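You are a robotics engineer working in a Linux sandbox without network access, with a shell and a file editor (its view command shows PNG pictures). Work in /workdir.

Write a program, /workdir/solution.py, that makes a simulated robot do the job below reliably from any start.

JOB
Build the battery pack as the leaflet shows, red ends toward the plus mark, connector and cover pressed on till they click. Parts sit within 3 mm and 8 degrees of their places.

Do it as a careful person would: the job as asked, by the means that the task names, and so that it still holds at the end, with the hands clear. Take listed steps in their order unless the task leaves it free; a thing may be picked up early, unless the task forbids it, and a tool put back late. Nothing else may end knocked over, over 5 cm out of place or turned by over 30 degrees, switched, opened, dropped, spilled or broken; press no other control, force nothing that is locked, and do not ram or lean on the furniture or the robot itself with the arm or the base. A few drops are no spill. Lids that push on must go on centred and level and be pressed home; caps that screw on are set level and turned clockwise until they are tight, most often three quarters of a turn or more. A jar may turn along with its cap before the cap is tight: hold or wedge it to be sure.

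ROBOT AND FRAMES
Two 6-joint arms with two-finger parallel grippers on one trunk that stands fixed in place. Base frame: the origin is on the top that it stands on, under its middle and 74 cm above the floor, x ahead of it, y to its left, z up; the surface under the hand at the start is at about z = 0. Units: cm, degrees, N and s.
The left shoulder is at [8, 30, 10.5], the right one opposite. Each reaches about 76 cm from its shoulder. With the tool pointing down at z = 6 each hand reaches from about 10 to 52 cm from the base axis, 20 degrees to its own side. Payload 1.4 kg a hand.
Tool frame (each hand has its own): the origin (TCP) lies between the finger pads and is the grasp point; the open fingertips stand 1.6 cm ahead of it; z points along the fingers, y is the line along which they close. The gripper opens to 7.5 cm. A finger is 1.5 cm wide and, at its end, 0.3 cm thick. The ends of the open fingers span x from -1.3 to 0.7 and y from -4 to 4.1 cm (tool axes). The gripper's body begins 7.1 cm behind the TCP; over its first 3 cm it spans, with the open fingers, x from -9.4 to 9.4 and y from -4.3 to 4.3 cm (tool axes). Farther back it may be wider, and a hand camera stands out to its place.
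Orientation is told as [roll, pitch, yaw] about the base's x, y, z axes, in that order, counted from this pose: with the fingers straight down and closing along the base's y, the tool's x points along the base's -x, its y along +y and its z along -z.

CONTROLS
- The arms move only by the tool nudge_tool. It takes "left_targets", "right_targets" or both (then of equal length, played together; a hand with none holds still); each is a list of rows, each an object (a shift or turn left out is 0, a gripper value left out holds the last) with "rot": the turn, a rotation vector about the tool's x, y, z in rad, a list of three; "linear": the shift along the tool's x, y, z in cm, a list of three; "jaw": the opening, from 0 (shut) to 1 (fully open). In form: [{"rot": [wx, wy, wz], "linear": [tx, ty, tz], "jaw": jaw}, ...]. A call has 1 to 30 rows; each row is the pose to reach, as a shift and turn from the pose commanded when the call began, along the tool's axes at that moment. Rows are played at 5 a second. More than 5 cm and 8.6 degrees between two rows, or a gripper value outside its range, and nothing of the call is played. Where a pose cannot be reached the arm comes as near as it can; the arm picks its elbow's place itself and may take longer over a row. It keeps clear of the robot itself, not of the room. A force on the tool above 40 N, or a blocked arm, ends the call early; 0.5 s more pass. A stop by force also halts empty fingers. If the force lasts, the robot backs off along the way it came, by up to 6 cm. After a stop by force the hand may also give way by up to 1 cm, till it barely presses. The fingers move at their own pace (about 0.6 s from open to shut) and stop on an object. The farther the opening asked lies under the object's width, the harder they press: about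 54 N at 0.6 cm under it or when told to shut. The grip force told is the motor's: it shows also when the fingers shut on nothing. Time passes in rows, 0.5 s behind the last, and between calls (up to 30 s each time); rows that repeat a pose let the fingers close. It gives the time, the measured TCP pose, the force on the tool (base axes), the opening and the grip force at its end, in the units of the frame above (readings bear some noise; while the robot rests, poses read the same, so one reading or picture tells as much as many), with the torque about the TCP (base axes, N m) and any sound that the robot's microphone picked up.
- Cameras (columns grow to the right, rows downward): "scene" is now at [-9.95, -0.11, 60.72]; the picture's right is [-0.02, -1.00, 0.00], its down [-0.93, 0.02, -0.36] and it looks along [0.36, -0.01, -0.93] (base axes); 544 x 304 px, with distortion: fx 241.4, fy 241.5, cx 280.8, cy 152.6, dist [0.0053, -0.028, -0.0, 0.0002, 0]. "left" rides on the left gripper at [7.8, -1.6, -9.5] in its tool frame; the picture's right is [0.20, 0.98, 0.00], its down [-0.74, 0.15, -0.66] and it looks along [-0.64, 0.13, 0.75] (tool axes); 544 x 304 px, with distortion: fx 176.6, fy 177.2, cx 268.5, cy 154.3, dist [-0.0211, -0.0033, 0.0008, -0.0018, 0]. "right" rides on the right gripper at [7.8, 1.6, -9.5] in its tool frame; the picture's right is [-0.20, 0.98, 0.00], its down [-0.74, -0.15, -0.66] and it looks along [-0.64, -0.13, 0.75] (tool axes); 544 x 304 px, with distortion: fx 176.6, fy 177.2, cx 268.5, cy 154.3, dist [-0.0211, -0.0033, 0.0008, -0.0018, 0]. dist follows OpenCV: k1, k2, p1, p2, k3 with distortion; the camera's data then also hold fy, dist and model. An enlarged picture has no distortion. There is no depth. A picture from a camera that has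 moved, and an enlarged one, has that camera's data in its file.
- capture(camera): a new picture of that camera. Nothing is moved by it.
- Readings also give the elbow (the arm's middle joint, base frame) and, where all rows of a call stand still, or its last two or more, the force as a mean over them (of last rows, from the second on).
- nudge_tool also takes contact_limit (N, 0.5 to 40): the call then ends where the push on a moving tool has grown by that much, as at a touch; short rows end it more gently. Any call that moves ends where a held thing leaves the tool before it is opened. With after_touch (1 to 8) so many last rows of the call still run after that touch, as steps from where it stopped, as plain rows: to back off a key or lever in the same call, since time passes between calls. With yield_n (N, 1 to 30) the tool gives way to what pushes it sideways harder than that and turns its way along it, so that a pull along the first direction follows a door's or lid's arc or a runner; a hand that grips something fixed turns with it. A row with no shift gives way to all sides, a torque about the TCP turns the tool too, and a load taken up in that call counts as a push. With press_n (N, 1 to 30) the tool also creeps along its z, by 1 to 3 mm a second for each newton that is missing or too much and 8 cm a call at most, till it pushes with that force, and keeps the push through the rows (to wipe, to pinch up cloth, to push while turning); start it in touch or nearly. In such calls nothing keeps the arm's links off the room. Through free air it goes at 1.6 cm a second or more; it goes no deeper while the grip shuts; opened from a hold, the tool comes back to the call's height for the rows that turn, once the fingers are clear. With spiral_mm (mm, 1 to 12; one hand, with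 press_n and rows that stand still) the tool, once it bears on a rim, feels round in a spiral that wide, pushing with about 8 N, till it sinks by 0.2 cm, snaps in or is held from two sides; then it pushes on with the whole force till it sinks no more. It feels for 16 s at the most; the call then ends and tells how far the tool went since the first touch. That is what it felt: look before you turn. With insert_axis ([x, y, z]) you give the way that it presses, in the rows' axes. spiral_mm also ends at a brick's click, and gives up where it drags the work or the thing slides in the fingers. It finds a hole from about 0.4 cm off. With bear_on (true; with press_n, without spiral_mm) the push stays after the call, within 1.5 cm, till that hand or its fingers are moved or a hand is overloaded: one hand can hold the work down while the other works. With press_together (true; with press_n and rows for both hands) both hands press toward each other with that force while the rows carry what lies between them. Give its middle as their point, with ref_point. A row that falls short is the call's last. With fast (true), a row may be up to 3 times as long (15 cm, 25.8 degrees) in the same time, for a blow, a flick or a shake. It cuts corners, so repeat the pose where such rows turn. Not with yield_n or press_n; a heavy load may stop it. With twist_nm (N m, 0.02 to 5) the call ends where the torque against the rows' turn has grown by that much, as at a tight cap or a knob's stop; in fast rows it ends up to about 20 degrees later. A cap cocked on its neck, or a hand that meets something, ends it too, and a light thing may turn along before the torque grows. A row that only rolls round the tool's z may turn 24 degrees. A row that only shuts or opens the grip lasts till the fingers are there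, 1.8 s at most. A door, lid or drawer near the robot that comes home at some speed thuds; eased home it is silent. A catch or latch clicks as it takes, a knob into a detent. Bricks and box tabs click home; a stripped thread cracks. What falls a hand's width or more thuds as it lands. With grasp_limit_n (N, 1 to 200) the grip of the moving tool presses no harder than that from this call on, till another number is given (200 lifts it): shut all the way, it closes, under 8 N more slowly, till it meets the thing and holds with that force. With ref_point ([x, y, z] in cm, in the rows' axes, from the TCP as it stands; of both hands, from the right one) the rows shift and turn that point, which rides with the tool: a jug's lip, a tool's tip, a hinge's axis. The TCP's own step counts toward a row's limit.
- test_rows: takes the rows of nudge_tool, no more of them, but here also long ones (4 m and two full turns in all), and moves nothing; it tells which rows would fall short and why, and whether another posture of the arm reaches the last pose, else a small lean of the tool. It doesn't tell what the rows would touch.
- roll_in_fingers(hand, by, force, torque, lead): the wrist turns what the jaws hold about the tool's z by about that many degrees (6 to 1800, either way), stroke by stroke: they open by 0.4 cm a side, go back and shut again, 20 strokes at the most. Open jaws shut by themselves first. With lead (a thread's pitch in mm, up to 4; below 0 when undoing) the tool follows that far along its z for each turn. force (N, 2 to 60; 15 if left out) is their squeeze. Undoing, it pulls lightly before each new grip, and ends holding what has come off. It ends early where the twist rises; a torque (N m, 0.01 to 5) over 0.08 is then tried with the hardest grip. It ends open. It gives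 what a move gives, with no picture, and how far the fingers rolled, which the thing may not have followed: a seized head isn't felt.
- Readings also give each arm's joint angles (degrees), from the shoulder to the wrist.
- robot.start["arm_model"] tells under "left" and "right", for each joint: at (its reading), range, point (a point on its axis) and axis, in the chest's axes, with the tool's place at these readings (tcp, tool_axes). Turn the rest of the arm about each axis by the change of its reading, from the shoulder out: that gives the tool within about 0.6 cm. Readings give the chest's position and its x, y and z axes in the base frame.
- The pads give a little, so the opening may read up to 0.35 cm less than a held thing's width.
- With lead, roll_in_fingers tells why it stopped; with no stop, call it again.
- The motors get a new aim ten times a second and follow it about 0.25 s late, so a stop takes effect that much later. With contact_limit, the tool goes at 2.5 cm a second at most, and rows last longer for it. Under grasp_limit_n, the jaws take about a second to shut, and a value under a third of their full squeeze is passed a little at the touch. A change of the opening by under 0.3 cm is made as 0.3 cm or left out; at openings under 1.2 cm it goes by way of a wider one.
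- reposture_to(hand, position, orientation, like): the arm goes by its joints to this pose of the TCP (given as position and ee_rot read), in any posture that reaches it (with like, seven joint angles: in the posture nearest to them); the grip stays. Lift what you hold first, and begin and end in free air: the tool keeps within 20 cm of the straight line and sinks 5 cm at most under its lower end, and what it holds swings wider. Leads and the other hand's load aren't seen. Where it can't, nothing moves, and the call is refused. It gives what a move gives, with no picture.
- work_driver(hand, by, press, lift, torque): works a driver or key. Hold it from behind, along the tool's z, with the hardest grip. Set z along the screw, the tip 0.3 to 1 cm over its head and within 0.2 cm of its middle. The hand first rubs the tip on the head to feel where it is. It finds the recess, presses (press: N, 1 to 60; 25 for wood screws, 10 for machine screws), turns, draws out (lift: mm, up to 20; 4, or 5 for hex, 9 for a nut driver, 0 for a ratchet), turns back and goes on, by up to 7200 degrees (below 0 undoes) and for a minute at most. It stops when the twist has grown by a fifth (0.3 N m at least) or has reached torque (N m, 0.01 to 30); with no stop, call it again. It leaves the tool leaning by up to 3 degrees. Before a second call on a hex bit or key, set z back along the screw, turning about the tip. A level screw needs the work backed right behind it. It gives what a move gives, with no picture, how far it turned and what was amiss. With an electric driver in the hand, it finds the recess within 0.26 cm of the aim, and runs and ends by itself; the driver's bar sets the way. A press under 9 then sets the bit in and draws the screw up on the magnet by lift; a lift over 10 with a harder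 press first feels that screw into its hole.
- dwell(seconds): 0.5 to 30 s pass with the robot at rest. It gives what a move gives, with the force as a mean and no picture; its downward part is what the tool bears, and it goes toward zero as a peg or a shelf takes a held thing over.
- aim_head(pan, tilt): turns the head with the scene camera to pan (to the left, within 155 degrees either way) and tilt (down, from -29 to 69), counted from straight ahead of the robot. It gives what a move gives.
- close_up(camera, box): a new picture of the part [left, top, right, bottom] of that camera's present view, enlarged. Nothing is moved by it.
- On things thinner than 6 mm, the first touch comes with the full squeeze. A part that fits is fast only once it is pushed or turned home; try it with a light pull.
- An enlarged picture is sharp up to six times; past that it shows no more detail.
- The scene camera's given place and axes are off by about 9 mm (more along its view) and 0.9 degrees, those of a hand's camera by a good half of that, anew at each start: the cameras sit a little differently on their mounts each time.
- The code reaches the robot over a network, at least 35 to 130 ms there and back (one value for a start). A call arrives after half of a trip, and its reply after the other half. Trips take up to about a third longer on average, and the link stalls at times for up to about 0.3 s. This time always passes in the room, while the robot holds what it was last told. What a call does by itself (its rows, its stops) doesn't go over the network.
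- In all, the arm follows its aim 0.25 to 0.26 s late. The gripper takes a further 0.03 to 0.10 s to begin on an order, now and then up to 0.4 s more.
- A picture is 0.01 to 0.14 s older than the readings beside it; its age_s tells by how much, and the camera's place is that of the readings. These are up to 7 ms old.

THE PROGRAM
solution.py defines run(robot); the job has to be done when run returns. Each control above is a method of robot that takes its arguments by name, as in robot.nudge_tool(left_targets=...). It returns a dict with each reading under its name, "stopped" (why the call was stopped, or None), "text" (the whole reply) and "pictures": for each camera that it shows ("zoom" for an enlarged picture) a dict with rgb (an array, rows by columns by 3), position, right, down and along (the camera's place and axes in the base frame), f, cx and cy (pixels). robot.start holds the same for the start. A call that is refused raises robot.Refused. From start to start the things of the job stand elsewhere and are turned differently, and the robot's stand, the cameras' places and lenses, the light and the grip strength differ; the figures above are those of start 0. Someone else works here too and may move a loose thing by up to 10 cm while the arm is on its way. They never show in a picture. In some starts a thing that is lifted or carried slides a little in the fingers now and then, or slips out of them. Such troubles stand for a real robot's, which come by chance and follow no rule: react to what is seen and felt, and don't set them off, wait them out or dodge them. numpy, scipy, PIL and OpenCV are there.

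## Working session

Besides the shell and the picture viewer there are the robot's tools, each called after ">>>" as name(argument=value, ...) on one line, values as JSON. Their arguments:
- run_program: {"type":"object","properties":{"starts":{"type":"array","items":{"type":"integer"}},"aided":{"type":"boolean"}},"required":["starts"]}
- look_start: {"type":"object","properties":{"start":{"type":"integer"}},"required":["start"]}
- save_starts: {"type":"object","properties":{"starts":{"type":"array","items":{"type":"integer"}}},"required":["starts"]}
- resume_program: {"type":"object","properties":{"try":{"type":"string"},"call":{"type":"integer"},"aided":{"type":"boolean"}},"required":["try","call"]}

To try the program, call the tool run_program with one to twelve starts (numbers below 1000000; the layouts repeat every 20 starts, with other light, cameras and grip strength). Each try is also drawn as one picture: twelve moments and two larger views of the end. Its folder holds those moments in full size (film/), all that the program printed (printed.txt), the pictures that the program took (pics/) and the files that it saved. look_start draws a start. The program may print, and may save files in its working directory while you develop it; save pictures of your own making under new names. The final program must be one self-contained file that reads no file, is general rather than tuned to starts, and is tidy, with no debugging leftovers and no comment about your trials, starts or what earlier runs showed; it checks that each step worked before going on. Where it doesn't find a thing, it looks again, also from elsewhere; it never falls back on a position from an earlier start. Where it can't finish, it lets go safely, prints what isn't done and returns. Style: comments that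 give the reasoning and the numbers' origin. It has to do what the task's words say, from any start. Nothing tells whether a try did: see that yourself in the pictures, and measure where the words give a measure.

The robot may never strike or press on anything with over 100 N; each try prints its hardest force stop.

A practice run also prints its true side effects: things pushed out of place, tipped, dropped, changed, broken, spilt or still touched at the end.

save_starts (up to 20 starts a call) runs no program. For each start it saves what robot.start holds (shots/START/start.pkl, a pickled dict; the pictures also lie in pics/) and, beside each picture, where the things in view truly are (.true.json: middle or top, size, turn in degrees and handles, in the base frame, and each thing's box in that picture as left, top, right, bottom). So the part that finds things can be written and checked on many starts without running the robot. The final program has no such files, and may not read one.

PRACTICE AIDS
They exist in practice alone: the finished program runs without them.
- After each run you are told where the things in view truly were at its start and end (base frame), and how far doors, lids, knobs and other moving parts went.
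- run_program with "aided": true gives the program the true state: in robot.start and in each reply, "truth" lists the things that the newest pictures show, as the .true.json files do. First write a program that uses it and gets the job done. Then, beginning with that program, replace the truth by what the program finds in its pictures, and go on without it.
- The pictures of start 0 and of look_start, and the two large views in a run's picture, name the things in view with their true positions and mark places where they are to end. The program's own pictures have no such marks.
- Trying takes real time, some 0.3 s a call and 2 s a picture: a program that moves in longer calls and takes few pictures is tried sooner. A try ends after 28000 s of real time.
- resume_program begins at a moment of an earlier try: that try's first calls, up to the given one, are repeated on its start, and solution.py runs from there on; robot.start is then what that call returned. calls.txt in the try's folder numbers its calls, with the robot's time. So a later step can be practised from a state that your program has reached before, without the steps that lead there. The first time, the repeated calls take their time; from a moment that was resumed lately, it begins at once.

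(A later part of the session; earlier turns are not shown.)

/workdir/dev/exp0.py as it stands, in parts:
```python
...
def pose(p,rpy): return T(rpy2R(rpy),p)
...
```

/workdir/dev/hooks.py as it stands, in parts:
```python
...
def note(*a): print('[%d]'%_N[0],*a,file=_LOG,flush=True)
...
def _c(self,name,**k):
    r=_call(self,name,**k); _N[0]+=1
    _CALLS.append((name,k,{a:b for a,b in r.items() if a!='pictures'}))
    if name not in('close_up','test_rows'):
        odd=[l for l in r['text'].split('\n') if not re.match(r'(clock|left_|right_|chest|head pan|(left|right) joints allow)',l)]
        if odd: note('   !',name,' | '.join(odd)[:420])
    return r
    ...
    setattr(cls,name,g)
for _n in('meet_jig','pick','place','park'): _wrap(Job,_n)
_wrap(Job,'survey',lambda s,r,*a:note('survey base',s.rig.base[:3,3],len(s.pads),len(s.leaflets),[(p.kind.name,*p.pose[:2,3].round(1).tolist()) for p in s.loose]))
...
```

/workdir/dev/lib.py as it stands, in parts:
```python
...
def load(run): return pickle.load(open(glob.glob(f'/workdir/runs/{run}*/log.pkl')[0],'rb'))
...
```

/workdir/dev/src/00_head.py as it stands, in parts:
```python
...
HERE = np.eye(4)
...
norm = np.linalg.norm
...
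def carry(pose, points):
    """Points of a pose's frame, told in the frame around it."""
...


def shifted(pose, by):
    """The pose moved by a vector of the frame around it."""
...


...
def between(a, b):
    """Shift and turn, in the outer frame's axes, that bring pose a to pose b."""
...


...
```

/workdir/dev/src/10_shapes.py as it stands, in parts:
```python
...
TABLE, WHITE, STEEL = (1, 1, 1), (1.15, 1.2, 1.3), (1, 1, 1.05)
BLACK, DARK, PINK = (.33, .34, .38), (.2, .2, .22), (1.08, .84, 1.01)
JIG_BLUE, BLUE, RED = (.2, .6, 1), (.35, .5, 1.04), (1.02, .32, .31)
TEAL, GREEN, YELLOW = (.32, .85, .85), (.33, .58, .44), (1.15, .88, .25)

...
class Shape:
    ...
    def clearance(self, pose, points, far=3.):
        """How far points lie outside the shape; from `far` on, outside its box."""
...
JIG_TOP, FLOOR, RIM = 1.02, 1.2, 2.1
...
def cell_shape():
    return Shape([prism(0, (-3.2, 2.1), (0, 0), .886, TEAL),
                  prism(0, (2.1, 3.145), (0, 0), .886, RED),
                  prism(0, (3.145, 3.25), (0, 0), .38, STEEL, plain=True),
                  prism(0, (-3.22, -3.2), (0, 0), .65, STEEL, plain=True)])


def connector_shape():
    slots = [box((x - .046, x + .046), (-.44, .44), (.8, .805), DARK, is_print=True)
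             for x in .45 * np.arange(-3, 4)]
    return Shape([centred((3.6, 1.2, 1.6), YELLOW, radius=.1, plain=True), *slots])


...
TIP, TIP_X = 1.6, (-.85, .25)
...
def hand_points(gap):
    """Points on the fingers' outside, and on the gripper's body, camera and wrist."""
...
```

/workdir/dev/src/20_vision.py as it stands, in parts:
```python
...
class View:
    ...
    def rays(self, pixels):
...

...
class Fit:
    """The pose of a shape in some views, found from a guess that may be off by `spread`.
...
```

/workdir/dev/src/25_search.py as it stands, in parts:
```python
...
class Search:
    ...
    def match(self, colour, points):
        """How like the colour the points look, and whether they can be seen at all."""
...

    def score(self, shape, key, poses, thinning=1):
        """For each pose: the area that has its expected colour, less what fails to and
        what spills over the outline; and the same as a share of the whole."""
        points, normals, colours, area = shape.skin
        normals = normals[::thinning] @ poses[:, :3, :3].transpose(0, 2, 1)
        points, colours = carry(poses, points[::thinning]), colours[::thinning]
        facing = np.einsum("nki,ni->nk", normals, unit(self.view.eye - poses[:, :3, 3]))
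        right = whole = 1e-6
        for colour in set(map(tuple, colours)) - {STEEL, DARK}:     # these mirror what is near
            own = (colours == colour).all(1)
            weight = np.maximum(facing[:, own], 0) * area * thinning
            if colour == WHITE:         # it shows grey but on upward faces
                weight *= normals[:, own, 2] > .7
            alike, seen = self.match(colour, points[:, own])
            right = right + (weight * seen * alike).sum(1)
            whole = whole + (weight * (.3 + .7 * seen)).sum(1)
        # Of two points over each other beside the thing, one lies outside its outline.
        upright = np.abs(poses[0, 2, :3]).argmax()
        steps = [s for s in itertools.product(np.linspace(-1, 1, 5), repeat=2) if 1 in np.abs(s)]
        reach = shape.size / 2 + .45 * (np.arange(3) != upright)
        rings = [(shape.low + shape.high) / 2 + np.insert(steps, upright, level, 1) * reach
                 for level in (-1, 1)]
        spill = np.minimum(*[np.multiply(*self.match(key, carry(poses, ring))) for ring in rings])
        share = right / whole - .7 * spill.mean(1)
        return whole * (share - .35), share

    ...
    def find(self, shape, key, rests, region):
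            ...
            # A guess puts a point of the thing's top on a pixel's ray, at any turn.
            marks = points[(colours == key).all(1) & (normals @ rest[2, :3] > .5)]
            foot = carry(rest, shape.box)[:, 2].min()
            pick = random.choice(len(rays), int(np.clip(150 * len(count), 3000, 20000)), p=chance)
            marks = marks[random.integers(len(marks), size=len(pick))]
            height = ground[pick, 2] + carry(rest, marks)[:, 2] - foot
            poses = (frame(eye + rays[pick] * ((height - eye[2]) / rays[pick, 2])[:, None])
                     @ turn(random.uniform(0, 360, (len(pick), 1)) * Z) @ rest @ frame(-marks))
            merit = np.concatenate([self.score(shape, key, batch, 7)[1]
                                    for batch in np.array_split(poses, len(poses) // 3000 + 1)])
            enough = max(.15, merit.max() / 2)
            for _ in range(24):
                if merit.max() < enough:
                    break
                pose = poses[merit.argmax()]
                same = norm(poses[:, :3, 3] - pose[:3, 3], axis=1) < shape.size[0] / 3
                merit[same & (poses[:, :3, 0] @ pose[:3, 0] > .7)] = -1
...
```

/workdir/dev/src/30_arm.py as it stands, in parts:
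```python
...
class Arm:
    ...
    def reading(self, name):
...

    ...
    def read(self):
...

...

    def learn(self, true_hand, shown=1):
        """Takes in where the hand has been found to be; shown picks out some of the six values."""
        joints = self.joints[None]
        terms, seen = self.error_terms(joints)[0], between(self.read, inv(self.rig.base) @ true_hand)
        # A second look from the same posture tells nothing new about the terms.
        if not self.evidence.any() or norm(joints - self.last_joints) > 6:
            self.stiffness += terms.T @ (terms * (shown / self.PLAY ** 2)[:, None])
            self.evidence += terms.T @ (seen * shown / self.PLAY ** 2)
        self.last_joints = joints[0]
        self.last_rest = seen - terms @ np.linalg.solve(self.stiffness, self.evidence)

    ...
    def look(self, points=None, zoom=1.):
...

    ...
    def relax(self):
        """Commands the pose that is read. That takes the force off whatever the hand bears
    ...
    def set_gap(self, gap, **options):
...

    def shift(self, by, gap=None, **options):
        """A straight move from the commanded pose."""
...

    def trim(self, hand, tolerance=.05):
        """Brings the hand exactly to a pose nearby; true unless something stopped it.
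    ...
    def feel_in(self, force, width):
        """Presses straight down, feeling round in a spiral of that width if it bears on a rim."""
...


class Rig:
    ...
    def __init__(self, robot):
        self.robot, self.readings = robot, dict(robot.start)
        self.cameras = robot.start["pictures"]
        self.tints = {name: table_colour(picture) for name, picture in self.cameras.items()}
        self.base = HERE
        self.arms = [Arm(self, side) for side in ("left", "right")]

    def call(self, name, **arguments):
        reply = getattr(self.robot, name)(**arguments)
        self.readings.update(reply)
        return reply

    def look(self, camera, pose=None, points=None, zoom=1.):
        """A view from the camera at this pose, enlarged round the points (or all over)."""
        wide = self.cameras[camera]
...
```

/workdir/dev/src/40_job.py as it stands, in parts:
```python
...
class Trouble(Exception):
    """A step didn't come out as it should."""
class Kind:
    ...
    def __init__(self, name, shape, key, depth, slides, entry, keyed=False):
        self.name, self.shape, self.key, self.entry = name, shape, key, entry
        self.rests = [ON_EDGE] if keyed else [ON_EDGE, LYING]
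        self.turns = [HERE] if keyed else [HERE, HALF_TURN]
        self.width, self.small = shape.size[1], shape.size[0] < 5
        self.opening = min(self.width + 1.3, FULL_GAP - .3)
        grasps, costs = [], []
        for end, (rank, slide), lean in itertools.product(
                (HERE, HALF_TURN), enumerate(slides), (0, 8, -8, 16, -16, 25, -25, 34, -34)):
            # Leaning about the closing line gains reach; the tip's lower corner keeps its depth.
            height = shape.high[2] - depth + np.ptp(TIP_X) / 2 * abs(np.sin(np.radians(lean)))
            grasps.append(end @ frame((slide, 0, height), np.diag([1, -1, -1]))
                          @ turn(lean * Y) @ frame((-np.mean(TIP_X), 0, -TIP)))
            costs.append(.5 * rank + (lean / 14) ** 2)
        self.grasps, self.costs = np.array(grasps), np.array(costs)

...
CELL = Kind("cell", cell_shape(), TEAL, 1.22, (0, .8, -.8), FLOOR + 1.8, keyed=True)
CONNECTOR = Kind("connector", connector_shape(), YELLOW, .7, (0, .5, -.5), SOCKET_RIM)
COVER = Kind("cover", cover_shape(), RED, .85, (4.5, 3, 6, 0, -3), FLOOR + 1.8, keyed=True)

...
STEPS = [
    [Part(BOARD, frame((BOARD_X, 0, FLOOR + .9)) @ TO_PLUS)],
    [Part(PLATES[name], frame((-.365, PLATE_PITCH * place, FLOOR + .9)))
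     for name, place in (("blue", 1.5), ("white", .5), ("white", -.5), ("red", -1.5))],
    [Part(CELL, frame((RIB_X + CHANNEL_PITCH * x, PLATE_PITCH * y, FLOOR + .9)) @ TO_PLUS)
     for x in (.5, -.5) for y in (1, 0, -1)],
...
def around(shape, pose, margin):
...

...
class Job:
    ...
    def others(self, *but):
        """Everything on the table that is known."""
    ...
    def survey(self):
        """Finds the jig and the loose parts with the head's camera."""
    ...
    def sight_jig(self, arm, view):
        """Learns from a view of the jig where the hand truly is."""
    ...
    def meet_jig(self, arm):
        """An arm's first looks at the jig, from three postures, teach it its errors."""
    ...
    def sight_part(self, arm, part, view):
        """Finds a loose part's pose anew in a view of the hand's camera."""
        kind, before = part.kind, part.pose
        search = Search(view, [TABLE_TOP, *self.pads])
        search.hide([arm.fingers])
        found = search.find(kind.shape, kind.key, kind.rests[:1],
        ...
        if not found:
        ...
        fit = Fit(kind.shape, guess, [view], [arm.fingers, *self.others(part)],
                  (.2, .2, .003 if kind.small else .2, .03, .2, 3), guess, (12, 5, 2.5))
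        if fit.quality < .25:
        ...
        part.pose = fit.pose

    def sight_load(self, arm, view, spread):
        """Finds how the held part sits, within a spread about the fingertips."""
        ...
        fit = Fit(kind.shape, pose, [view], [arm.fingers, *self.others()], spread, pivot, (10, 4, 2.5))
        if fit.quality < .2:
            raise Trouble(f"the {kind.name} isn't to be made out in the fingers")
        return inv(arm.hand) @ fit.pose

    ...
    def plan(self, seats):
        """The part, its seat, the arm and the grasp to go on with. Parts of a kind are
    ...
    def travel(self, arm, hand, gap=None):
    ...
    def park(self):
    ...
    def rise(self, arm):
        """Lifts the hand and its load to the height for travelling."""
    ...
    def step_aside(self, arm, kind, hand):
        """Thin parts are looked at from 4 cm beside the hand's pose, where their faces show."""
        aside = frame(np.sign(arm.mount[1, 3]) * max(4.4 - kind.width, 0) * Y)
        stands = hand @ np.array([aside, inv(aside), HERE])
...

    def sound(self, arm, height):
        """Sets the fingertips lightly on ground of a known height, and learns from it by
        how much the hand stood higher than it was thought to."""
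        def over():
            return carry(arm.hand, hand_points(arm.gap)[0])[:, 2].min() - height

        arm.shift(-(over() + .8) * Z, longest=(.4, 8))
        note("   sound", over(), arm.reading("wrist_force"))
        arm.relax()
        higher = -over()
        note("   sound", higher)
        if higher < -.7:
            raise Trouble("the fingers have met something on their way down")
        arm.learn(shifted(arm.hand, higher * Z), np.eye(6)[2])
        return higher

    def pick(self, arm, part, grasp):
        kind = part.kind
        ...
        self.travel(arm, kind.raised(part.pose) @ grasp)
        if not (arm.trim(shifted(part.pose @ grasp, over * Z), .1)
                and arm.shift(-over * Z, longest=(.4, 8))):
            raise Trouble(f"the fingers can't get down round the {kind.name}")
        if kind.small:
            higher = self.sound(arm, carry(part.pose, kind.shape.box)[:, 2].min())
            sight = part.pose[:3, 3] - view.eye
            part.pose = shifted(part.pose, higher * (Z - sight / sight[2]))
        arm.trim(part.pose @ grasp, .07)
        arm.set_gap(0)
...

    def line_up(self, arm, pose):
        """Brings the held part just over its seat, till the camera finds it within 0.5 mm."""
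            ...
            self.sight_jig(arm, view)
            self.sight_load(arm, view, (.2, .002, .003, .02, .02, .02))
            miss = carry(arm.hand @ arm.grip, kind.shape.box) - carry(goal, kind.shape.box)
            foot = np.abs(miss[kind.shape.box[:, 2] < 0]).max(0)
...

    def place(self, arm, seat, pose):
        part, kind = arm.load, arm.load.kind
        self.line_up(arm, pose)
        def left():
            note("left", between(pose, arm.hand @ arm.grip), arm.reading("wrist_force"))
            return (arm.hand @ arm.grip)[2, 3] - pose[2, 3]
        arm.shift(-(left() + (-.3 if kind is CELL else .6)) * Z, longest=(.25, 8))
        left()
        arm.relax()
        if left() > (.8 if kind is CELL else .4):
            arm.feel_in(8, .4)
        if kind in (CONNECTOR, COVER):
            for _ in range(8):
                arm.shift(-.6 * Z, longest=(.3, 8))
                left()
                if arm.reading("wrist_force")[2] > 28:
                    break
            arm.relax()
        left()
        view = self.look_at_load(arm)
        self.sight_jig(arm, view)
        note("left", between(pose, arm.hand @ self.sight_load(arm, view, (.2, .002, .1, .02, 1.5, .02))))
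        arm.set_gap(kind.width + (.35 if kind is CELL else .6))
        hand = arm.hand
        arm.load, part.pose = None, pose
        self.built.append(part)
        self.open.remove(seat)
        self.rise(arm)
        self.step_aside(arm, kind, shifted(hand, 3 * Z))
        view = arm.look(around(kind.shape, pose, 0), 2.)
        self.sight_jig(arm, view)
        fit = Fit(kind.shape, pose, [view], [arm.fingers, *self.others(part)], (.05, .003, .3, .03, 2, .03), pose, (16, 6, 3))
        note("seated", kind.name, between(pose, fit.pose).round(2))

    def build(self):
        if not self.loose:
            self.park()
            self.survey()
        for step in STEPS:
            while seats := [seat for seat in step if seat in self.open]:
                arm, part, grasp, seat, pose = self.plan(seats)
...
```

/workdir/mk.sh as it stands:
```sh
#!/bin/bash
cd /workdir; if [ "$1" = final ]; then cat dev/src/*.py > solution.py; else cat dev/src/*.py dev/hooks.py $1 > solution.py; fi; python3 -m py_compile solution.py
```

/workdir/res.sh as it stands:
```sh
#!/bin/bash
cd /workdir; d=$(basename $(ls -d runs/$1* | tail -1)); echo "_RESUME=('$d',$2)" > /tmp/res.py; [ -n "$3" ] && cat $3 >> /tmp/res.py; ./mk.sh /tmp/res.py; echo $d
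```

View /tmp/o.png

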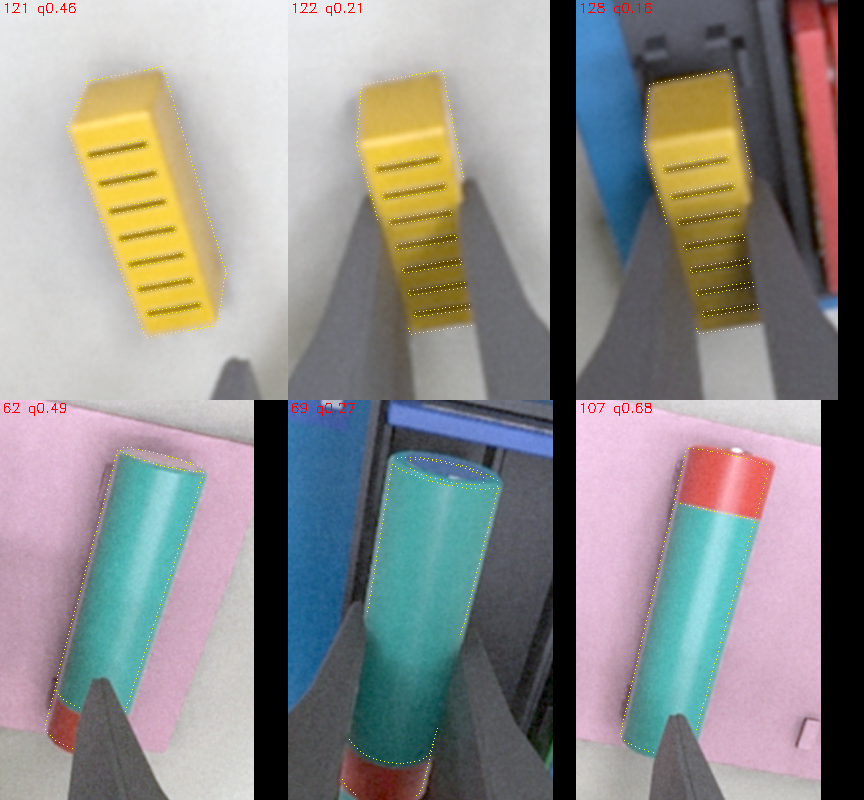

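```bash
cd /workdir && python3 - <<'E'
p='dev/src/10_shapes.py';s=open(p).read()
s=s.replace("(.8, .805), DARK, is_print=True)","(.8, .805), OCHRE, is_print=True)")
s=s.replace("TEAL, GREEN, YELLOW = (.32, .85, .85), (.33, .58, .44), (1.15, .88, .25)","TEAL, GREEN, YELLOW, OCHRE = (.32, .85, .85), (.33, .58, .44), (1.15, .88, .25), (.6, .45, .13)")
s=s.replace("(0, 0), .886,","(0, 0), .91,")
open(p,'w').write(s)
p='dev/src/25_search.py';s=open(p).read()
s=s.replace("- {STEEL, DARK}:     # these mirror what is near","- {STEEL, DARK, OCHRE}:      # mirrors and fine lines")
s=s.replace("""            merit = np.concatenate(""","""            # It rests on what lies under its middle, which the ray may have passed over.
            under = np.max([np.where(s.clearance(p, poses[:, :3, 3] * (1, 1, 0)) < .01, 2 * p[2, 3], 0)
                            for s, p in self.supports], 0)
            poses = shifted(poses, rays[pick] * ((under - ground[pick, 2]) / rays[pick, 2])[:, None])
            merit = np.concatenate(""")
open(p,'w').write(s)
p='dev/src/30_arm.py';s=open(p).read()
s=s.replace('''    def learn(self, true_hand, shown=1):
        """Takes in where the hand has been found to be; shown picks out some of the six values."""''','''    def learn(self, true_hand):
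        """Takes in where a look at the jig has shown the hand to be."""''')
s=s.replace("terms.T @ (terms * (shown / self.PLAY ** 2)[:, None])","terms.T @ (terms / self.PLAY[:, None] ** 2)").replace("(seen * shown / self.PLAY ** 2)","(seen / self.PLAY ** 2)")
open(p,'w').write(s)
p='dev/src/40_job.py';s=open(p).read()
s=s.replace("self.width, self.small = shape.size[1], shape.size[0] < 5","self.width = shape.size[1]")
s=s.replace("(.2, .2, .003 if kind.small else .2, .03, .2, 3), guess","(.3, .3, .3, .03, 1.5, 2) if kind is COVER else (.2, .2, .003, .03, .2, 3), guess")
s=s.replace("max(4.4 - kind.width, 0) * Y","4 * (kind is not COVER) * Y")
a=s.index("    def sound(self");b=s.index("    def pick(self")
s=s[:a]+'''    def sound(self, arm, height):
        """Sets the fingertips lightly on the ground; tells how far over that height it is."""
        def over():
            return carry(arm.hand, hand_points(arm.gap)[0])[:, 2].min() - height

        arm.shift(-(over() + .7) * Z, longest=(.4, 8))
        note("   sound", round(over(), 2), arm.reading("wrist_force"))
        arm.relax()
        note("   sound", round(over(), 2))
        if over() > .9:
            raise Trouble("the fingers have met something on their way down")
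        return over()

'''+s[b:]
a=s.index("        if not (arm.trim(shifted(part.pose @ grasp, over * Z), .1)");b=s.index("        arm.trim(part.pose @ grasp, .07)")
s=s[:a]+'''        arm.trim(shifted(part.pose @ grasp, over * Z), .1)
        if kind is not COVER:
            sight = part.pose[:3, 3] - view.eye
            part.pose = shifted(part.pose, sight / sight[2] * self.sound(arm, carry(part.pose, kind.shape.box)[:, 2].min()))
'''+s[b:]
open(p,'w').write(s)
E
./res.sh 023 363
```

```text
023_start11
```

>>> resume_program(try="runs/023_start11", call=363, aided=true)

```text
start 11: the program ran to its end; ended at 638 s after 88 calls; force stops 0; side effects: none; picture: runs/024_start11/film.png
truly, at the start (base frame, cm): battery cell middle [20.9, 22.5, 1.5], turned 90.0 degrees; battery cell middle [20.9, 17.9, 1.5], turned 90.0 degrees; battery cell middle [20.9, 13.3, 1.5], turned 90.0 degrees; battery cell middle [20.9, 8.7, 1.5], turned 90.0 degrees; battery cell middle [20.9, 4.1, 1.5], turned 90.0 degrees; battery cell middle [20.9, -0.5, 1.5], turned 90.0 degrees; blue contact plate middle [20.9, -16.9, 1.4], turned -90.0 degrees; white contact plate middle [20.9, -6.5, 1.4], turned -90.0 degrees; white contact plate middle [20.9, -22.1, 1.4], turned -90.0 degrees; red contact plate middle [20.9, -11.7, 1.4], turned -90.0 degrees; protection board middle [36.1, -25.2, 0.9], turned -128.0 degrees; battery connector middle [27.6, -33.5, 0.8], turned -140.0 degrees; battery cover middle [42.9, 9.9, 0.6], turned -93.0 degrees; lid hinge middle [33.9, 36.0, 1.4], turned 0.0 degrees; lid hinge middle [33.9, 41.0, 1.4], turned 0.0 degrees; coin cell middle [26.4, 33.0, 1.0], turned -90.0 degrees
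truly, at the end (base frame, cm): battery cell middle [31.8, 7.1, 2.1], turned 0.0 degrees; battery cell middle [34.0, 7.1, 2.1], turned 180.0 degrees; battery cell middle [33.9, 0.0, 2.1], turned 180.0 degrees; battery cell middle [31.7, -7.2, 2.1], turned 0.0 degrees; battery cell middle [31.9, 0.1, 2.1], turned 0.0 degrees; battery cell middle [34.1, -7.2, 2.1], turned -180.0 degrees; blue contact plate middle [32.9, 10.6, 2.1], turned -90.0 degrees; white contact plate middle [32.9, 3.6, 2.1], turned -90.0 degrees; protection board middle [35.6, 0.0, 2.1], turned -90.0 degrees; battery connector middle [33.3, -12.3, 2.0], turned -90.0 degrees; battery cover middle [33.2, 0.1, 2.8], turned -90.0 degrees; memory stick middle [19.6, 50.0, 1.0], turned -90.0 degrees; processor middle [26.4, 51.8, 1.0], turned 0.0 degrees; radio card middle [26.4, 45.0, 1.0], turned -90.0 degrees; memory stick middle [19.6, 39.8, 1.0], turned -90.0 degrees; port board middle [26.4, 38.5, 1.3], turned -90.0 degrees
```

```bash
cd /workdir && cat runs/024_start11/notes.txt | cut -c1-260 | grep -v "sight_jig\|trim [0-5]\|  fit.* place" | head -170
```

```text
[363] plan right connector [ -5.63 -33.62   0.8 ] grasp [0.3 0.  1.7] [ 0.  0. -1.] seat [  0.   -12.35   2.  ]
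[363] pick right connector t=211
[363] park t=211
[367]    fit0 sight_part connector q0.96 n141 [ 0.08 -0.06 -0.    0.02 -0.13  1.2  -0.  ]
[370]    sound -0.05 [0.1, -2.2, 8.1]
[371]    sound -0.01
[374]    gap 0 -> 1.07 59.8
[375]    fit1 sight_load connector q0.82 n119 [ 0.02 -0.05 -0.   -0.   -0.02 -0.05  0.02]
[376] place right connector t=228
[378]    fit4 sight_load connector q0.80 n122 [-0.    0.   -0.   -0.   -0.01  0.01  0.02]
[378]    miss [0.14 0.02 2.72]
[381]    fit7 sight_load connector q0.74 n121 [ 0.    0.   -0.   -0.   -0.01  0.    0.02]
[381]    miss [0.02 0.08 0.04]
[383]    fit10 sight_load connector q0.75 n121 [ 0.    0.   -0.   -0.   -0.01  0.    0.02]
[383]    miss [0.02 0.08 0.  ]
[383] left [-0.02 -0.08  0.95  0.11 -0.   -0.1 ] [0.1, -0.7, 1.5]
[384] left [-0.04 -0.03  0.19  0.21  0.   -0.19] [1.7, 1.4, 5.8]
[385] left [-0.03 -0.04  0.25  0.2   0.   -0.19] [0.4, -0.6, 0.7]
[386] left [-0.02 -0.    0.2   0.21  0.   -0.19] [1.3, -0.1, 4.8]
[387] left [-0.01 -0.02  0.17  0.31 -0.19 -0.2 ] [1.7, 1.6, 8.4]
[388] left [-0.05  0.04  0.14  0.51 -0.39 -0.1 ] [2.4, 0.4, 13.6]
[389] left [-0.04  0.01  0.14  0.81 -0.79 -0.2 ] [0.9, 0.0, 13.1]
[390]    ! nudge_tool heard: snap
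[390] left [-0.04  0.02  0.01  0.91 -0.88 -0.2 ] [2.1, 0.1, 15.8]
[391] left [-0.04  0.05 -0.01  1.4  -1.08 -0.1 ] [1.4, -0.8, 19.4]
[392] left [-0.04  0.05 -0.03  1.49 -0.98 -0.1 ] [1.3, -0.3, 21.6]
[393] left [-0.09  0.06 -0.08  1.49 -0.98 -0.09] [2.5, -1.0, 25.0]
[394] left [-0.09  0.04  0.09  1.69 -0.98 -0.09] [-1.7, -1.0, 0.7]
[395]    fit13 sight_load connector q0.78 n116 [ 0.02  0.    0.03  0.   -1.32  0.01  0.02]
[395] left [-0.09  0.04  0.09  1.62  0.24 -0.06]
[396]    gap 1.8 -> 1.78 0.1
[399] seated connector [-0.01 -0.    0.03  0.    0.03 -0.  ]
[399] plan left cover [9.6  9.85 0.6 ] grasp [-4.8   0.    1.35] [ 0.  0. -1.] seat [0.  0.  2.7]
[399] pick left cover t=252
[399] park t=252
[403]    fit17 sight_part cover q1.00 n357 [-0.01  0.   -0.1   0.    0.14 -0.06  0.01]
[410]    gap 0 -> 5.81 60.3
[411]    fit18 sight_load cover q1.00 n152 [-0.03  0.    0.    0.    0.01  0.24  0.02]
[412] place left cover t=266
[414]    fit21 sight_load cover q0.87 n152 [-0.    0.    0.    0.    0.01  0.01  0.02]
[414]    miss [0.22 0.03 0.91]
[418]    fit24 sight_load cover q0.86 n152 [-0.    0.    0.    0.    0.01  0.    0.02]
[418]    miss [0.14 0.02 0.53]
[424]    fit27 sight_load cover q0.80 n152 [-0.    0.    0.    0.    0.01  0.01  0.02]
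[424]    miss [0.11 0.02 0.25]
[429]    fit30 sight_load cover q0.78 n152 [-0.    0.    0.    0.    0.01  0.    0.02]
[429]    miss [0.14 0.02 0.28]
[433]    fit33 sight_load cover q0.82 n152 [-0.    0.    0.    0.    0.01  0.    0.02]
[433]    miss [0.06 0.02 0.17]
[433] left [-0.03 -0.01  1.21 -0.12  0.22  0.11] [-0.6, -0.4, 0.1]
[434] left [-0.01 -0.12 -0.06 -0.86 -0.33  0.25] [2.2, -2.3, 0.2]
[435] left [-0.   -0.09 -0.07 -0.85 -0.34  0.25] [0.8, -0.3, 0.2]
[436] left [-0.05 -0.14 -0.16 -0.76 -0.33  0.15] [1.8, -1.8, 5.1]
[437] left [ 0.02 -0.07 -0.22 -0.68 -0.54  0.35] [2.9, -3.6, 5.7]
[438] left [-0.02 -0.06 -0.24 -0.86 -0.91  0.16] [1.2, -2.4, 7.5]
[439] left [-0.09 -0.14 -0.34 -1.23 -1.08  0.09] [0.5, -1.0, 10.4]
[440] left [-0.09 -0.13 -0.41 -1.37 -1.17  0.1 ] [1.5, -3.1, 14.1]
[441] left [-0.12 -0.18 -0.5  -1.91 -0.94  0.12] [1.5, -2.3, 15.7]
[442]    ! nudge_tool heard: snap
[442] left [-0.12 -0.18 -0.52 -2.02 -0.93  0.13] [2.8, -4.2, 19.8]
[443]    ! nudge_tool heard: pop
[443] left [-0.13 -0.18 -0.48 -2.53 -1.18  0.06] [-0.1, -0.6, 21.8]
[444] left [-0.18 -0.1  -0.24 -2.38 -1.1   0.05] [0.4, -0.7, 0.1]
[445]    fit36 sight_load cover q0.78 n152 [-0.06 -0.    0.12 -0.    4.42 -0.03  0.01]
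[445] left [-0.2   0.19 -0.03  0.25 -2.53  0.39]
[446]    ! nudge_tool heard: snap
[446]    gap 6.49 -> 6.51 0.1
[450] seated cover [-0.04  0.03 -0.14 -0.6   0.    0.22]
[450] park t=302
[451] end t=305
```

```bash
cd /workdir && python3 - <<'E'
p='dev/src/30_arm.py';s=open(p).read()
s=s.replace("""        self.base = HERE
        self.arms""","""        self.base, self.latched = HERE, False
        self.arms""")
s=s.replace("""        self.readings.update(reply)
        return reply""","""        self.readings.update(reply)
        # A catch snaps as it takes and pops as it lets go.
        for sound in re.findall("snap|click|pop", "".join(re.findall("heard:.*", reply["text"]))):
            self.latched = sound != "pop"
        return reply""")
open(p,'w').write(s)
p='dev/src/40_job.py';s=open(p).read()
s=s.replace("(4.5, 3, 6, 0, -3), FLOOR + 1.8, keyed=True)","(0, 2, 4, -2, 6), FLOOR + 1.8, keyed=True)")
a=s.index("    def place(self");
s=s[:a]+'''    def place(self, arm, seat, pose):
        part, kind = arm.load, arm.load.kind
        self.rig.latched = False
        self.line_up(arm, pose)
        def left():
            note("left", between(pose, arm.hand @ arm.grip), arm.reading("wrist_force"))
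            return (arm.hand @ arm.grip)[2, 3] - pose[2, 3]
        arm.shift(-(left() + (0 if kind is CELL else .6)) * Z, longest=(.25, 8))
        arm.relax()
        if left() > (.8 if kind is CELL else .4):
            arm.feel_in(8, .4)
            left()
        arm.set_gap(kind.width + (.35 if kind is CELL else .6))
        hand = arm.hand
        arm.load, part.pose = None, pose
        self.built.append(part)
        self.open.remove(seat)
        self.rise(arm)
        self.step_aside(arm, kind, shifted(hand, 3 * Z))
        view = arm.look(around(kind.shape, pose, 0), 2.)
        self.sight_jig(arm, view)
        fit = Fit(kind.shape, pose, [view], [arm.fingers, *self.others(part)], (.05, .003, .3, .03, 2, .03), pose, (16, 6, 3))
        note("seated", kind.name, between(pose, fit.pose).round(2))
        if kind in (CONNECTOR, COVER):
            self.press_home(arm, part, hand)

    def press_home(self, arm, part, hand):
        """Presses on the part's middle with the shut fingertips till its catch is heard.
        Through a grip, the bending wrist would prise it up again."""
        top = carry(part.pose, part.kind.shape.high * Z)
        hand = shifted(hand, top - carry(hand, np.array([np.mean(TIP_X), 0, TIP])))
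        self.travel(arm, shifted(hand, 2.5 * Z), 0)
        arm.trim(shifted(hand, .8 * Z), .1)
        for _ in range(12):
            # Catches take at 24 N at the most; the robot stops itself at 40 N.
            if self.rig.latched or arm.reading("wrist_force")[2] > 32:
                break
            arm.shift(-.7 * Z, longest=(.25, 8))
            note("   press", between(hand, arm.hand), arm.reading("wrist_force"))
        arm.relax()
        self.rise(arm)
        if not self.rig.latched:
            raise Trouble(f"the {part.kind.name} hasn't clicked")

    def recover(self):
        for arm in self.rig.arms:
            if arm.load and arm.gap > arm.load.kind.width - .3:
                raise RuntimeError("holding")
            arm.load = None
            self.rise(arm)
        self.park()
        self.survey()

    def build(self):
        if not self.loose:
            self.park()
            self.survey()
        troubles = 0
        for step in STEPS:
            while seats := [seat for seat in step if seat in self.open]:
                try:
                    arm, part, grasp, seat, pose = self.plan(seats)
                    if not arm.calibrated:
                        self.meet_jig(arm)
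                        continue
                    self.pick(arm, part, grasp)
                    self.place(arm, seat, pose)
                except Trouble as trouble:
                    note("TROUBLE", trouble)
                    troubles += 1
                    if str(trouble).startswith("no "):
                        self.open.remove(seats[0])
                        continue
                    if troubles > 5:
                        raise
                    self.recover()
        self.park()


def run(robot):
    Job(robot).build()
'''
s=s.replace("""            self.sight_load(arm, view, (.2, .002, .003, .02, .02, .02))
""","""            self.sight_load(arm, view, (.3, .002, .3, .02, 3, .02))
            arm.grip = self.sight_load(arm, view, (.2, .002, .003, .02, .02, .02))
""")
s=s.replace("        if fit.quality < .2:\n            raise Trouble(f\"the {kind.name} isn't to be made out in the fingers\")","        if fit.quality < .1:\n            raise Trouble(f\"the {kind.name} isn't to be made out in the fingers\")")
open(p,'w').write(s)
p='dev/hooks.py';s=open(p).read()
s=s.replace("_CALLS.append((name,k,{a:b for a,b in r.items() if a!='pictures'}))","_CALLS.append((name,k,{**{a:b for a,b in r.items() if a!='pictures'},'est':[(a.load.kind.name,a.hand,a.grip) for a in getattr(self,'arms',[]) if a.load],'base':self.base[:3,3]}))")
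s=s.replace("for _n in('meet_jig','pick','place','park')","for _n in('meet_jig','pick','place')")
open(p,'w').write(s)
E
cat > dev/tr.py <<'E'
"events in the truth of aided runs: things that jump, and held things against their estimate"
import sys,pickle,glob,re,numpy as np
np.set_printoptions(precision=2,suppress=True,linewidth=200)
def events(d):
    C=pickle.load(open(d+'/calls.pkl','rb'));known=[];out=[];held=None
    for i,(n,k,r) in enumerate(C,1):
        T=[t for t in r.get('truth',[]) if re.search('battery|plate|board',t['name']) and 'port' not in t['name']]
        est=r.get('est')
        if est:
            name,hand,grip=est[0];p=(hand@grip)[:3,3]-r['base'];c=[t for t in T if name.split()[-1] in t['name']]
            if c:
                t=min(c,key=lambda t:np.linalg.norm(t['centre']-p));e=t['centre']-p
                J=[x for x in C[i-2:i] if x[0]=='nudge_tool']
                s=np.r_[e@(hand@grip)[:3,:3],(t['tilt']%90+45)%90-45]
                if held is None: held=s;ref=t
                elif n=='close_up' and (abs(s[[0,2]]-held[[0,2]]).max()>.45 or np.linalg.norm(s[:3])>1.5): out.append('[%d] HELD %s off %s (was %s)'%(i,name,s,held));held=s
        else: held=None
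        new=[t for t in T if not any(o['name']==t['name'] and np.linalg.norm(np.subtract(o['centre'],t['centre']))<.45 and abs(o['tilt']-t['tilt'])<20 for o in known)]
        for t in new:
            if not(est and est[0][0].split()[-1] in t['name'] and np.linalg.norm(t['centre']-p)<3) and i>16:
                gone=[o for o in known if o['name']==t['name'] and not any(np.linalg.norm(np.subtract(o['centre'],u['centre']))<.45 for u in T if u['name']==t['name'])]
                o=min(gone,key=lambda o:np.linalg.norm(np.subtract(o['centre'],t['centre']))) if gone else None
                if o and not (o.get('held') and 2.0<=t['centre'][2]<=2.9): out.append('[%d] %s %s y%d t%d -> %s y%d t%d'%(i,t['name'],o['centre'],o['yaw'],o['tilt'],t['centre'],t['yaw'],t['tilt']))
                if o: known.remove(o)
                known.append(dict(t))
            else:
                known=[o for o in known if not(o['name']==t['name'] and (o.get('held') or np.linalg.norm(np.subtract(o['centre'],t['centre']))<1.5 or (i>16 and 'cell' not in t['name'] and 'white' not in t['name'])))];known.append(dict(t,held=i>16))
    for l in open(d+'/notes.txt'):
        if re.search('TROUBLE|heard|stopped in row(?!.*it sank)|Error|end t|as far as',l): out.append(l.strip()[:170])
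    return sorted(out,key=lambda l:int(re.match(r'\[(\d+)',l)[1]) if l[0]=='[' else 9999)
if __name__=='__main__':
  for d in sorted(glob.glob('/workdir/runs/%s*'%sys.argv[1])):
    print('==',d.split('/')[-1]);print('\n'.join(events(d)))
E
./mk.sh; python3 dev/tr.py 024
```

```text
== 024_start11
[376] battery connector [27.6, -33.5, 0.8] y-140 t0 -> [27.5, -33.4, 5.4] y-141 t2
[377] battery connector [27.5, -33.4, 5.4] y-141 t2 -> [33.5, -12.4, 5.6] y-90 t2
[379] battery connector [33.5, -12.4, 5.6] y-90 t2 -> [33.4, -12.4, 3.2] y-90 t1
[384] battery connector [33.4, -12.4, 3.2] y-90 t1 -> [33.3, -12.4, 2.1] y-90 t1
[390]    ! nudge_tool heard: snap
[412] battery cover [42.9, 9.9, 0.6] y-93 t0 -> [42.7, 9.9, 4.8] y-93 t1
[413] battery cover [42.7, 9.9, 4.8] y-93 t1 -> [33.1, 0.1, 4.9] y-90 t1
[415] battery cover [33.1, 0.1, 4.9] y-90 t1 -> [33.1, 0.1, 4.0] y-90 t0
[421] battery cover [33.1, 0.1, 4.0] y-90 t0 -> [33.4, 0.1, 4.7] y-90 t2
[434] battery cover [33.4, 0.1, 4.7] y-90 t2 -> [33.5, 0.1, 3.4] y-89 t3
[439] battery cover [33.5, 0.1, 3.4] y-89 t3 -> [33.3, 0.0, 3.0] y-90 t1
[442]    ! nudge_tool heard: snap
[443]    ! nudge_tool heard: pop
[446]    ! nudge_tool heard: snap
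[451] end t=305
```

>>> run_program(starts=[0,1,4,5,7,9], aided=true)

```text
start 0: the program ran to its end; ended at 542 s after 389 calls; force stops 0; side effects: none; picture: runs/025_start0/film.png
truly, at the start (base frame, cm): battery cell middle [15.9, 22.5, 1.5], turned 90.0 degrees; battery cell middle [15.9, 17.9, 1.5], turned 90.0 degrees; battery cell middle [15.9, 13.3, 1.5], turned 90.0 degrees; battery cell middle [15.9, 8.7, 1.5], turned 90.0 degrees; battery cell middle [15.9, 4.1, 1.5], turned 90.0 degrees; battery cell middle [15.4, -2.8, 1.4], turned 92.0 degrees; blue contact plate middle [15.9, -16.9, 1.4], turned -90.0 degrees; white contact plate middle [15.9, -6.5, 1.4], turned -90.0 degrees; white contact plate middle [15.9, -22.1, 1.4], turned -90.0 degrees; red contact plate middle [15.9, -11.7, 1.4], turned -90.0 degrees; protection board middle [0.6, -16.3, 0.9], turned 78.0 degrees; battery connector middle [36.0, -4.7, 0.8], turned -18.0 degrees; battery cover middle [38.2, 11.1, 0.6], turned -87.0 degrees; lid hinge middle [28.9, 36.0, 1.4], turned 0.0 degrees; lid hinge middle [28.9, 41.0, 1.4], turned 0.0 degrees; flat battery middle [37.4, 46.0, 1.3], turned -90.0 degrees
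truly, at the end (base frame, cm): battery cell middle [15.9, 22.5, 1.5], turned 90.0 degrees; battery cell middle [26.8, 7.0, 2.1], turned 180.0 degrees; battery cell middle [29.0, 7.1, 2.1], turned -180.0 degrees; battery cell middle [29.1, -0.1, 2.1], turned 0.0 degrees; battery cell middle [26.7, -0.1, 2.1], turned 0.0 degrees; battery cell middle [29.0, -7.1, 2.1], turned 180.0 degrees; red contact plate middle [28.0, -10.7, 2.1], turned -91.0 degrees; protection board middle [34.0, -0.5, 0.3], turned 90.0 degrees; battery connector middle [36.0, -4.7, 0.8], turned -18.0 degrees; battery cover middle [38.2, 11.1, 0.6], turned -87.0 degrees; processor middle [21.4, 51.8, 1.0], turned 0.0 degrees; radio card middle [21.4, 45.0, 1.0], turned -90.0 degrees; speaker middle [28.9, 52.5, 1.4], turned -90.0 degrees; memory stick middle [14.6, 39.8, 1.0], turned -90.0 degrees; speaker middle [28.9, 47.3, 1.4], turned -90.0 degrees; port board middle [21.4, 38.5, 1.3], turned -90.0 degrees
Trouble("the jig isn't to be seen")

start 1: the program ran to its end; ended at 394 s after 306 calls; force stops 0; side effects: none; picture: runs/025_start1/film.png
truly, at the start (base frame, cm): battery cell middle [25.9, 22.5, 1.5], turned 90.0 degrees; battery cell middle [25.9, 17.9, 1.5], turned 90.0 degrees; battery cell middle [25.9, 13.3, 1.5], turned 90.0 degrees; battery cell middle [25.9, 8.7, 1.5], turned 90.0 degrees; battery cell middle [25.9, 4.1, 1.5], turned 90.0 degrees; battery cell middle [25.9, -0.5, 1.5], turned 90.0 degrees; blue contact plate middle [25.9, -16.9, 1.4], turned -90.0 degrees; white contact plate middle [25.9, -22.1, 1.4], turned -90.0 degrees; red contact plate middle [25.9, -11.7, 1.4], turned -90.0 degrees; protection board middle [43.1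, -19.0, 0.9], turned -109.0 degrees; battery connector middle [43.5, 13.5, 0.8], turned -179.0 degrees; battery cover middle [50.0, 9.8, 0.6], turned -92.0 degrees; lid hinge middle [38.9, 36.0, 1.4], turned 0.0 degrees; coin cell middle [31.4, 33.0, 1.0], turned -90.0 degrees; lid hinge middle [38.9, 41.0, 1.4], turned 0.0 degrees; port board middle [31.4, 38.5, 1.3], turned -90.0 degrees
truly, at the end (base frame, cm): battery cell middle [36.8, -0.1, 2.1], turned 0.0 degrees; battery cell middle [25.9, 17.9, 1.5], turned 90.0 degrees; battery cell middle [25.9, 13.3, 1.5], turned 90.0 degrees; battery cell middle [36.7, -7.1, 2.1], turned 0.0 degrees; battery cell middle [36.8, 7.2, 2.1], turned 0.0 degrees; battery cell middle [39.0, -7.2, 2.1], turned -180.0 degrees; protection board middle [40.6, 0.0, 2.1], turned -90.0 degrees; battery connector middle [43.5, 13.5, 0.8], turned -179.0 degrees; battery cover middle [50.0, 9.8, 0.6], turned -92.0 degrees; memory stick middle [24.6, 50.0, 1.0], turned -90.0 degrees; processor middle [31.4, 51.8, 1.0], turned 0.0 degrees; memory stick middle [24.6, 39.8, 1.0], turned -90.0 degrees; radio card middle [31.4, 45.0, 1.0], turned -90.0 degrees; port board middle [31.4, 38.5, 1.3], turned -90.0 degrees; speaker middle [38.9, 52.5, 1.4], turned -90.0 degrees; speaker middle [38.9, 47.3, 1.4], turned -90.0 degrees
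Trouble("the jig isn't to be seen")

start 4: the program ran to its end; ended at 603 s after 405 calls; force stops 0; side effects: none; picture: runs/025_start4/film.png
truly, at the start (base frame, cm): battery cell middle [25.9, 22.5, 1.5], turned 90.0 degrees; battery cell middle [25.9, 17.9, 1.5], turned 90.0 degrees; battery cell middle [25.9, 13.3, 1.5], turned 90.0 degrees; battery cell middle [25.9, 8.7, 1.5], turned 90.0 degrees; battery cell middle [25.9, 4.1, 1.5], turned 90.0 degrees; battery cell middle [26.0, -2.7, 1.4], turned 91.0 degrees; blue contact plate middle [25.9, -16.9, 1.4], turned -90.0 degrees; white contact plate middle [25.9, -6.5, 1.4], turned -90.0 degrees; white contact plate middle [25.9, -22.1, 1.4], turned -90.0 degrees; red contact plate middle [25.9, -11.7, 1.4], turned -90.0 degrees; protection board middle [30.1, -30.4, 0.9], turned -137.0 degrees; battery connector middle [43.8, -20.3, 0.8], turned 152.0 degrees; battery cover middle [47.7, 15.3, 0.6], turned -85.0 degrees; lid hinge middle [38.9, 36.0, 1.4], turned 0.0 degrees; coin cell middle [31.4, 33.0, 1.0], turned -90.0 degrees; lid hinge middle [38.9, 41.0, 1.4], turned 0.0 degrees
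truly, at the end (base frame, cm): battery cell middle [36.8, -0.2, 2.1], turned 0.0 degrees; battery cell middle [39.1, -7.1, 2.1], turned -180.0 degrees; battery cell middle [39.1, -0.2, 2.1], turned 180.0 degrees; battery cell middle [39.1, 7.0, 2.1], turned 0.0 degrees; battery cell middle [36.7, 7.0, 2.1], turned 0.0 degrees; battery cell middle [36.7, -7.1, 2.1], turned 180.0 degrees; blue contact plate middle [38.0, 10.6, 2.1], turned -90.0 degrees; white contact plate middle [38.0, 3.5, 2.1], turned -90.0 degrees; white contact plate middle [44.9, -7.2, 0.2], turned -166.0 degrees; red contact plate middle [37.9, -10.7, 2.1], turned -90.0 degrees; protection board middle [40.7, 0.4, 2.6], turned -91.0 degrees; battery connector middle [43.8, -20.3, 0.8], turned 152.0 degrees; battery cover middle [47.7, 15.3, 0.6], turned -85.0 degrees; memory stick middle [24.6, 50.0, 1.0], turned -90.0 degrees; memory stick middle [24.6, 39.8, 1.0], turned -90.0 degrees; processor middle [31.4, 51.8, 1.0], turned 0.0 degrees
Trouble("the jig isn't to be seen")

start 5: the program ran to its end; ended at 634 s after 453 calls; force stops 0; side effects: pack connector is still touched; picture: runs/025_start5/film.png
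truly, at the start (base frame, cm): battery cell middle [25.9, 27.5, 1.5], turned 90.0 degrees; battery cell middle [25.9, 22.9, 1.5], turned 90.0 degrees; battery cell middle [25.9, 18.3, 1.5], turned 90.0 degrees; battery cell middle [25.9, 13.7, 1.5], turned 90.0 degrees; battery cell middle [25.9, 9.1, 1.5], turned 90.0 degrees; battery cell middle [25.5, 4.5, 1.5], turned 90.0 degrees; blue contact plate middle [25.9, -11.9, 1.4], turned -90.0 degrees; white contact plate middle [25.9, -1.5, 1.4], turned -90.0 degrees; white contact plate middle [25.9, -17.1, 1.4], turned -90.0 degrees; red contact plate middle [25.9, -6.7, 1.4], turned -90.0 degrees; protection board middle [42.7, -18.4, 0.9], turned 102.0 degrees; battery connector middle [35.9, -18.4, 0.8], turned -87.0 degrees; battery cover middle [47.6, 18.2, 0.6], turned -85.0 degrees; lid hinge middle [38.9, 41.0, 1.4], turned 0.0 degrees; coin cell middle [31.4, 38.0, 1.0], turned -90.0 degrees; port board middle [31.4, 43.5, 1.3], turned -90.0 degrees
truly, at the end (base frame, cm): battery cell middle [39.0, -2.1, 2.5], turned 0.0 degrees; battery cell middle [36.7, 12.1, 2.1], turned -180.0 degrees; battery cell middle [39.0, 12.2, 2.1], turned 180.0 degrees; battery cell middle [36.7, 4.9, 2.1], turned 0.0 degrees; battery cell middle [39.0, 4.9, 2.1], turned 0.0 degrees; battery cell middle [36.8, -2.2, 2.1], turned 180.0 degrees; blue contact plate middle [38.0, 15.7, 2.1], turned 91.0 degrees; white contact plate middle [38.0, 8.5, 2.5], turned -90.0 degrees; white contact plate middle [39.0, -0.6, 1.4], turned 73.0 degrees; red contact plate middle [37.9, -5.7, 2.1], turned -90.0 degrees; protection board middle [40.6, 5.1, 2.1], turned 90.0 degrees; battery connector middle [38.3, -7.4, 2.9],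 turned -90.0 degrees; battery cover middle [47.6, 18.2, 0.6], turned -85.0 degrees; memory stick middle [24.6, 55.0, 1.0], turned -90.0 degrees; memory stick middle [24.6, 44.8, 1.0], turned -90.0 degrees; radio card middle [31.4, 50.0, 1.0], turned -90.0 degrees
RuntimeError('holding')

start 7: the program ran to its end; ended at 435 s after 327 calls; force stops 0; side effects: none; picture: runs/025_start7/film.png
truly, at the start (base frame, cm): battery cell middle [25.9, 12.5, 1.5], turned 90.0 degrees; battery cell middle [25.9, 7.9, 1.5], turned 90.0 degrees; battery cell middle [25.9, 3.3, 1.5], turned 90.0 degrees; battery cell middle [25.9, -1.3, 1.5], turned 90.0 degrees; battery cell middle [25.9, -5.9, 1.5], turned 90.0 degrees; battery cell middle [25.9, -10.5, 1.5], turned 90.0 degrees; blue contact plate middle [25.9, -26.9, 1.4], turned -90.0 degrees; white contact plate middle [25.9, -16.5, 1.4], turned -90.0 degrees; white contact plate middle [25.9, -32.1, 1.4], turned -90.0 degrees; red contact plate middle [25.9, -21.7, 1.4], turned -90.0 degrees; protection board middle [40.0, -38.7, 0.9], turned 41.0 degrees; battery connector middle [17.6, -11.9, 0.8], turned -51.0 degrees; battery cover middle [46.9, 5.7, 0.6], turned -80.0 degrees; lid hinge middle [38.9, 31.0, 1.4], turned 0.0 degrees; lid hinge middle [38.9, 26.0, 1.4], turned 0.0 degrees; speaker middle [38.9, 37.3, 1.4], turned -90.0 degrees
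truly, at the end (base frame, cm): battery cell middle [25.9, 12.5, 1.5], turned 90.0 degrees; battery cell middle [38.9, -2.9, 2.1], turned 180.0 degrees; battery cell middle [36.8, -10.0, 2.1], turned 180.0 degrees; battery cell middle [36.8, -17.2, 2.1], turned 0.0 degrees; battery cell middle [39.1, -17.1, 2.1], turned 0.0 degrees; battery cell middle [39.1, -10.0, 2.1], turned -180.0 degrees; white contact plate middle [38.0, -6.4, 2.5], turned -90.0 degrees; white contact plate middle [37.9, -13.5, 2.1], turned -91.0 degrees; red contact plate middle [37.9, -20.7, 2.1], turned -90.0 degrees; protection board middle [40.6, -10.0, 2.1], turned 90.0 degrees; battery connector middle [17.6, -11.9, 0.8], turned -51.0 degrees; battery cover middle [46.9, 5.7, 0.6], turned -80.0 degrees; memory stick middle [24.6, 40.0, 1.0], turned -90.0 degrees; processor middle [31.4, 41.8, 1.0], turned 0.0 degrees; radio card middle [31.4, 35.0, 1.0], turned -90.0 degrees; memory stick middle [24.6, 29.8, 1.0], turned -90.0 degrees
Trouble("the jig isn't to be seen")

start 9: the program ran to its end; ended at 610 s after 422 calls; force stops 0; side effects: none; picture: runs/025_start9/film.png
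truly, at the start (base frame, cm): battery cell middle [25.9, 22.5, 1.5], turned 90.0 degrees; battery cell middle [25.9, 17.9, 1.5], turned 90.0 degrees; battery cell middle [25.9, 13.3, 1.5], turned 90.0 degrees; battery cell middle [25.9, 8.7, 1.5], turned 90.0 degrees; battery cell middle [25.9, 4.1, 1.5], turned 90.0 degrees; battery cell middle [26.1, -2.3, 1.4], turned 95.0 degrees; blue contact plate middle [25.9, -16.9, 1.4], turned -90.0 degrees; white contact plate middle [25.9, -6.5, 1.4], turned -90.0 degrees; white contact plate middle [25.9, -22.1, 1.4], turned -90.0 degrees; red contact plate middle [25.9, -11.7, 1.4], turned -90.0 degrees; protection board middle [31.4, -34.9, 0.9], turned -164.0 degrees; battery connector middle [22.3, -29.6, 0.8], turned 121.0 degrees; battery cover middle [48.5, 12.8, 0.6], turned -85.0 degrees; lid hinge middle [38.9, 36.0, 1.4], turned 0.0 degrees; coin cell middle [31.4, 33.0, 1.0], turned -90.0 degrees; lid hinge middle [38.9, 41.0, 1.4], turned 0.0 degrees
truly, at the end (base frame, cm): battery cell middle [39.1, -0.1, 2.1], turned 0.0 degrees; battery cell middle [39.1, 7.1, 2.1], turned -180.0 degrees; battery cell middle [39.0, -7.0, 2.1], turned 180.0 degrees; battery cell middle [36.7, 7.0, 2.1], turned 0.0 degrees; battery cell middle [36.8, -0.1, 2.1], turned 0.0 degrees; battery cell middle [36.7, -7.2, 2.1], turned -180.0 degrees; blue contact plate middle [37.9, 10.6, 2.1], turned -91.0 degrees; white contact plate middle [38.0, 3.5, 2.1], turned -90.0 degrees; white contact plate middle [38.0, -3.6, 2.1], turned -90.0 degrees; red contact plate middle [37.9, -10.7, 2.1], turned -90.0 degrees; protection board middle [40.7, 0.3, 2.6], turned -91.0 degrees; battery connector middle [38.5, -12.3,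 2.3], turned 90.0 degrees; battery cover middle [48.5, 12.8, 0.6], turned -85.0 degrees; memory stick middle [24.6, 50.0, 1.0], turned -90.0 degrees; memory stick middle [24.6, 39.8, 1.0], turned -90.0 degrees; processor middle [31.4, 51.8, 1.0], turned 0.0 degrees
Trouble("the jig isn't to be seen")
```

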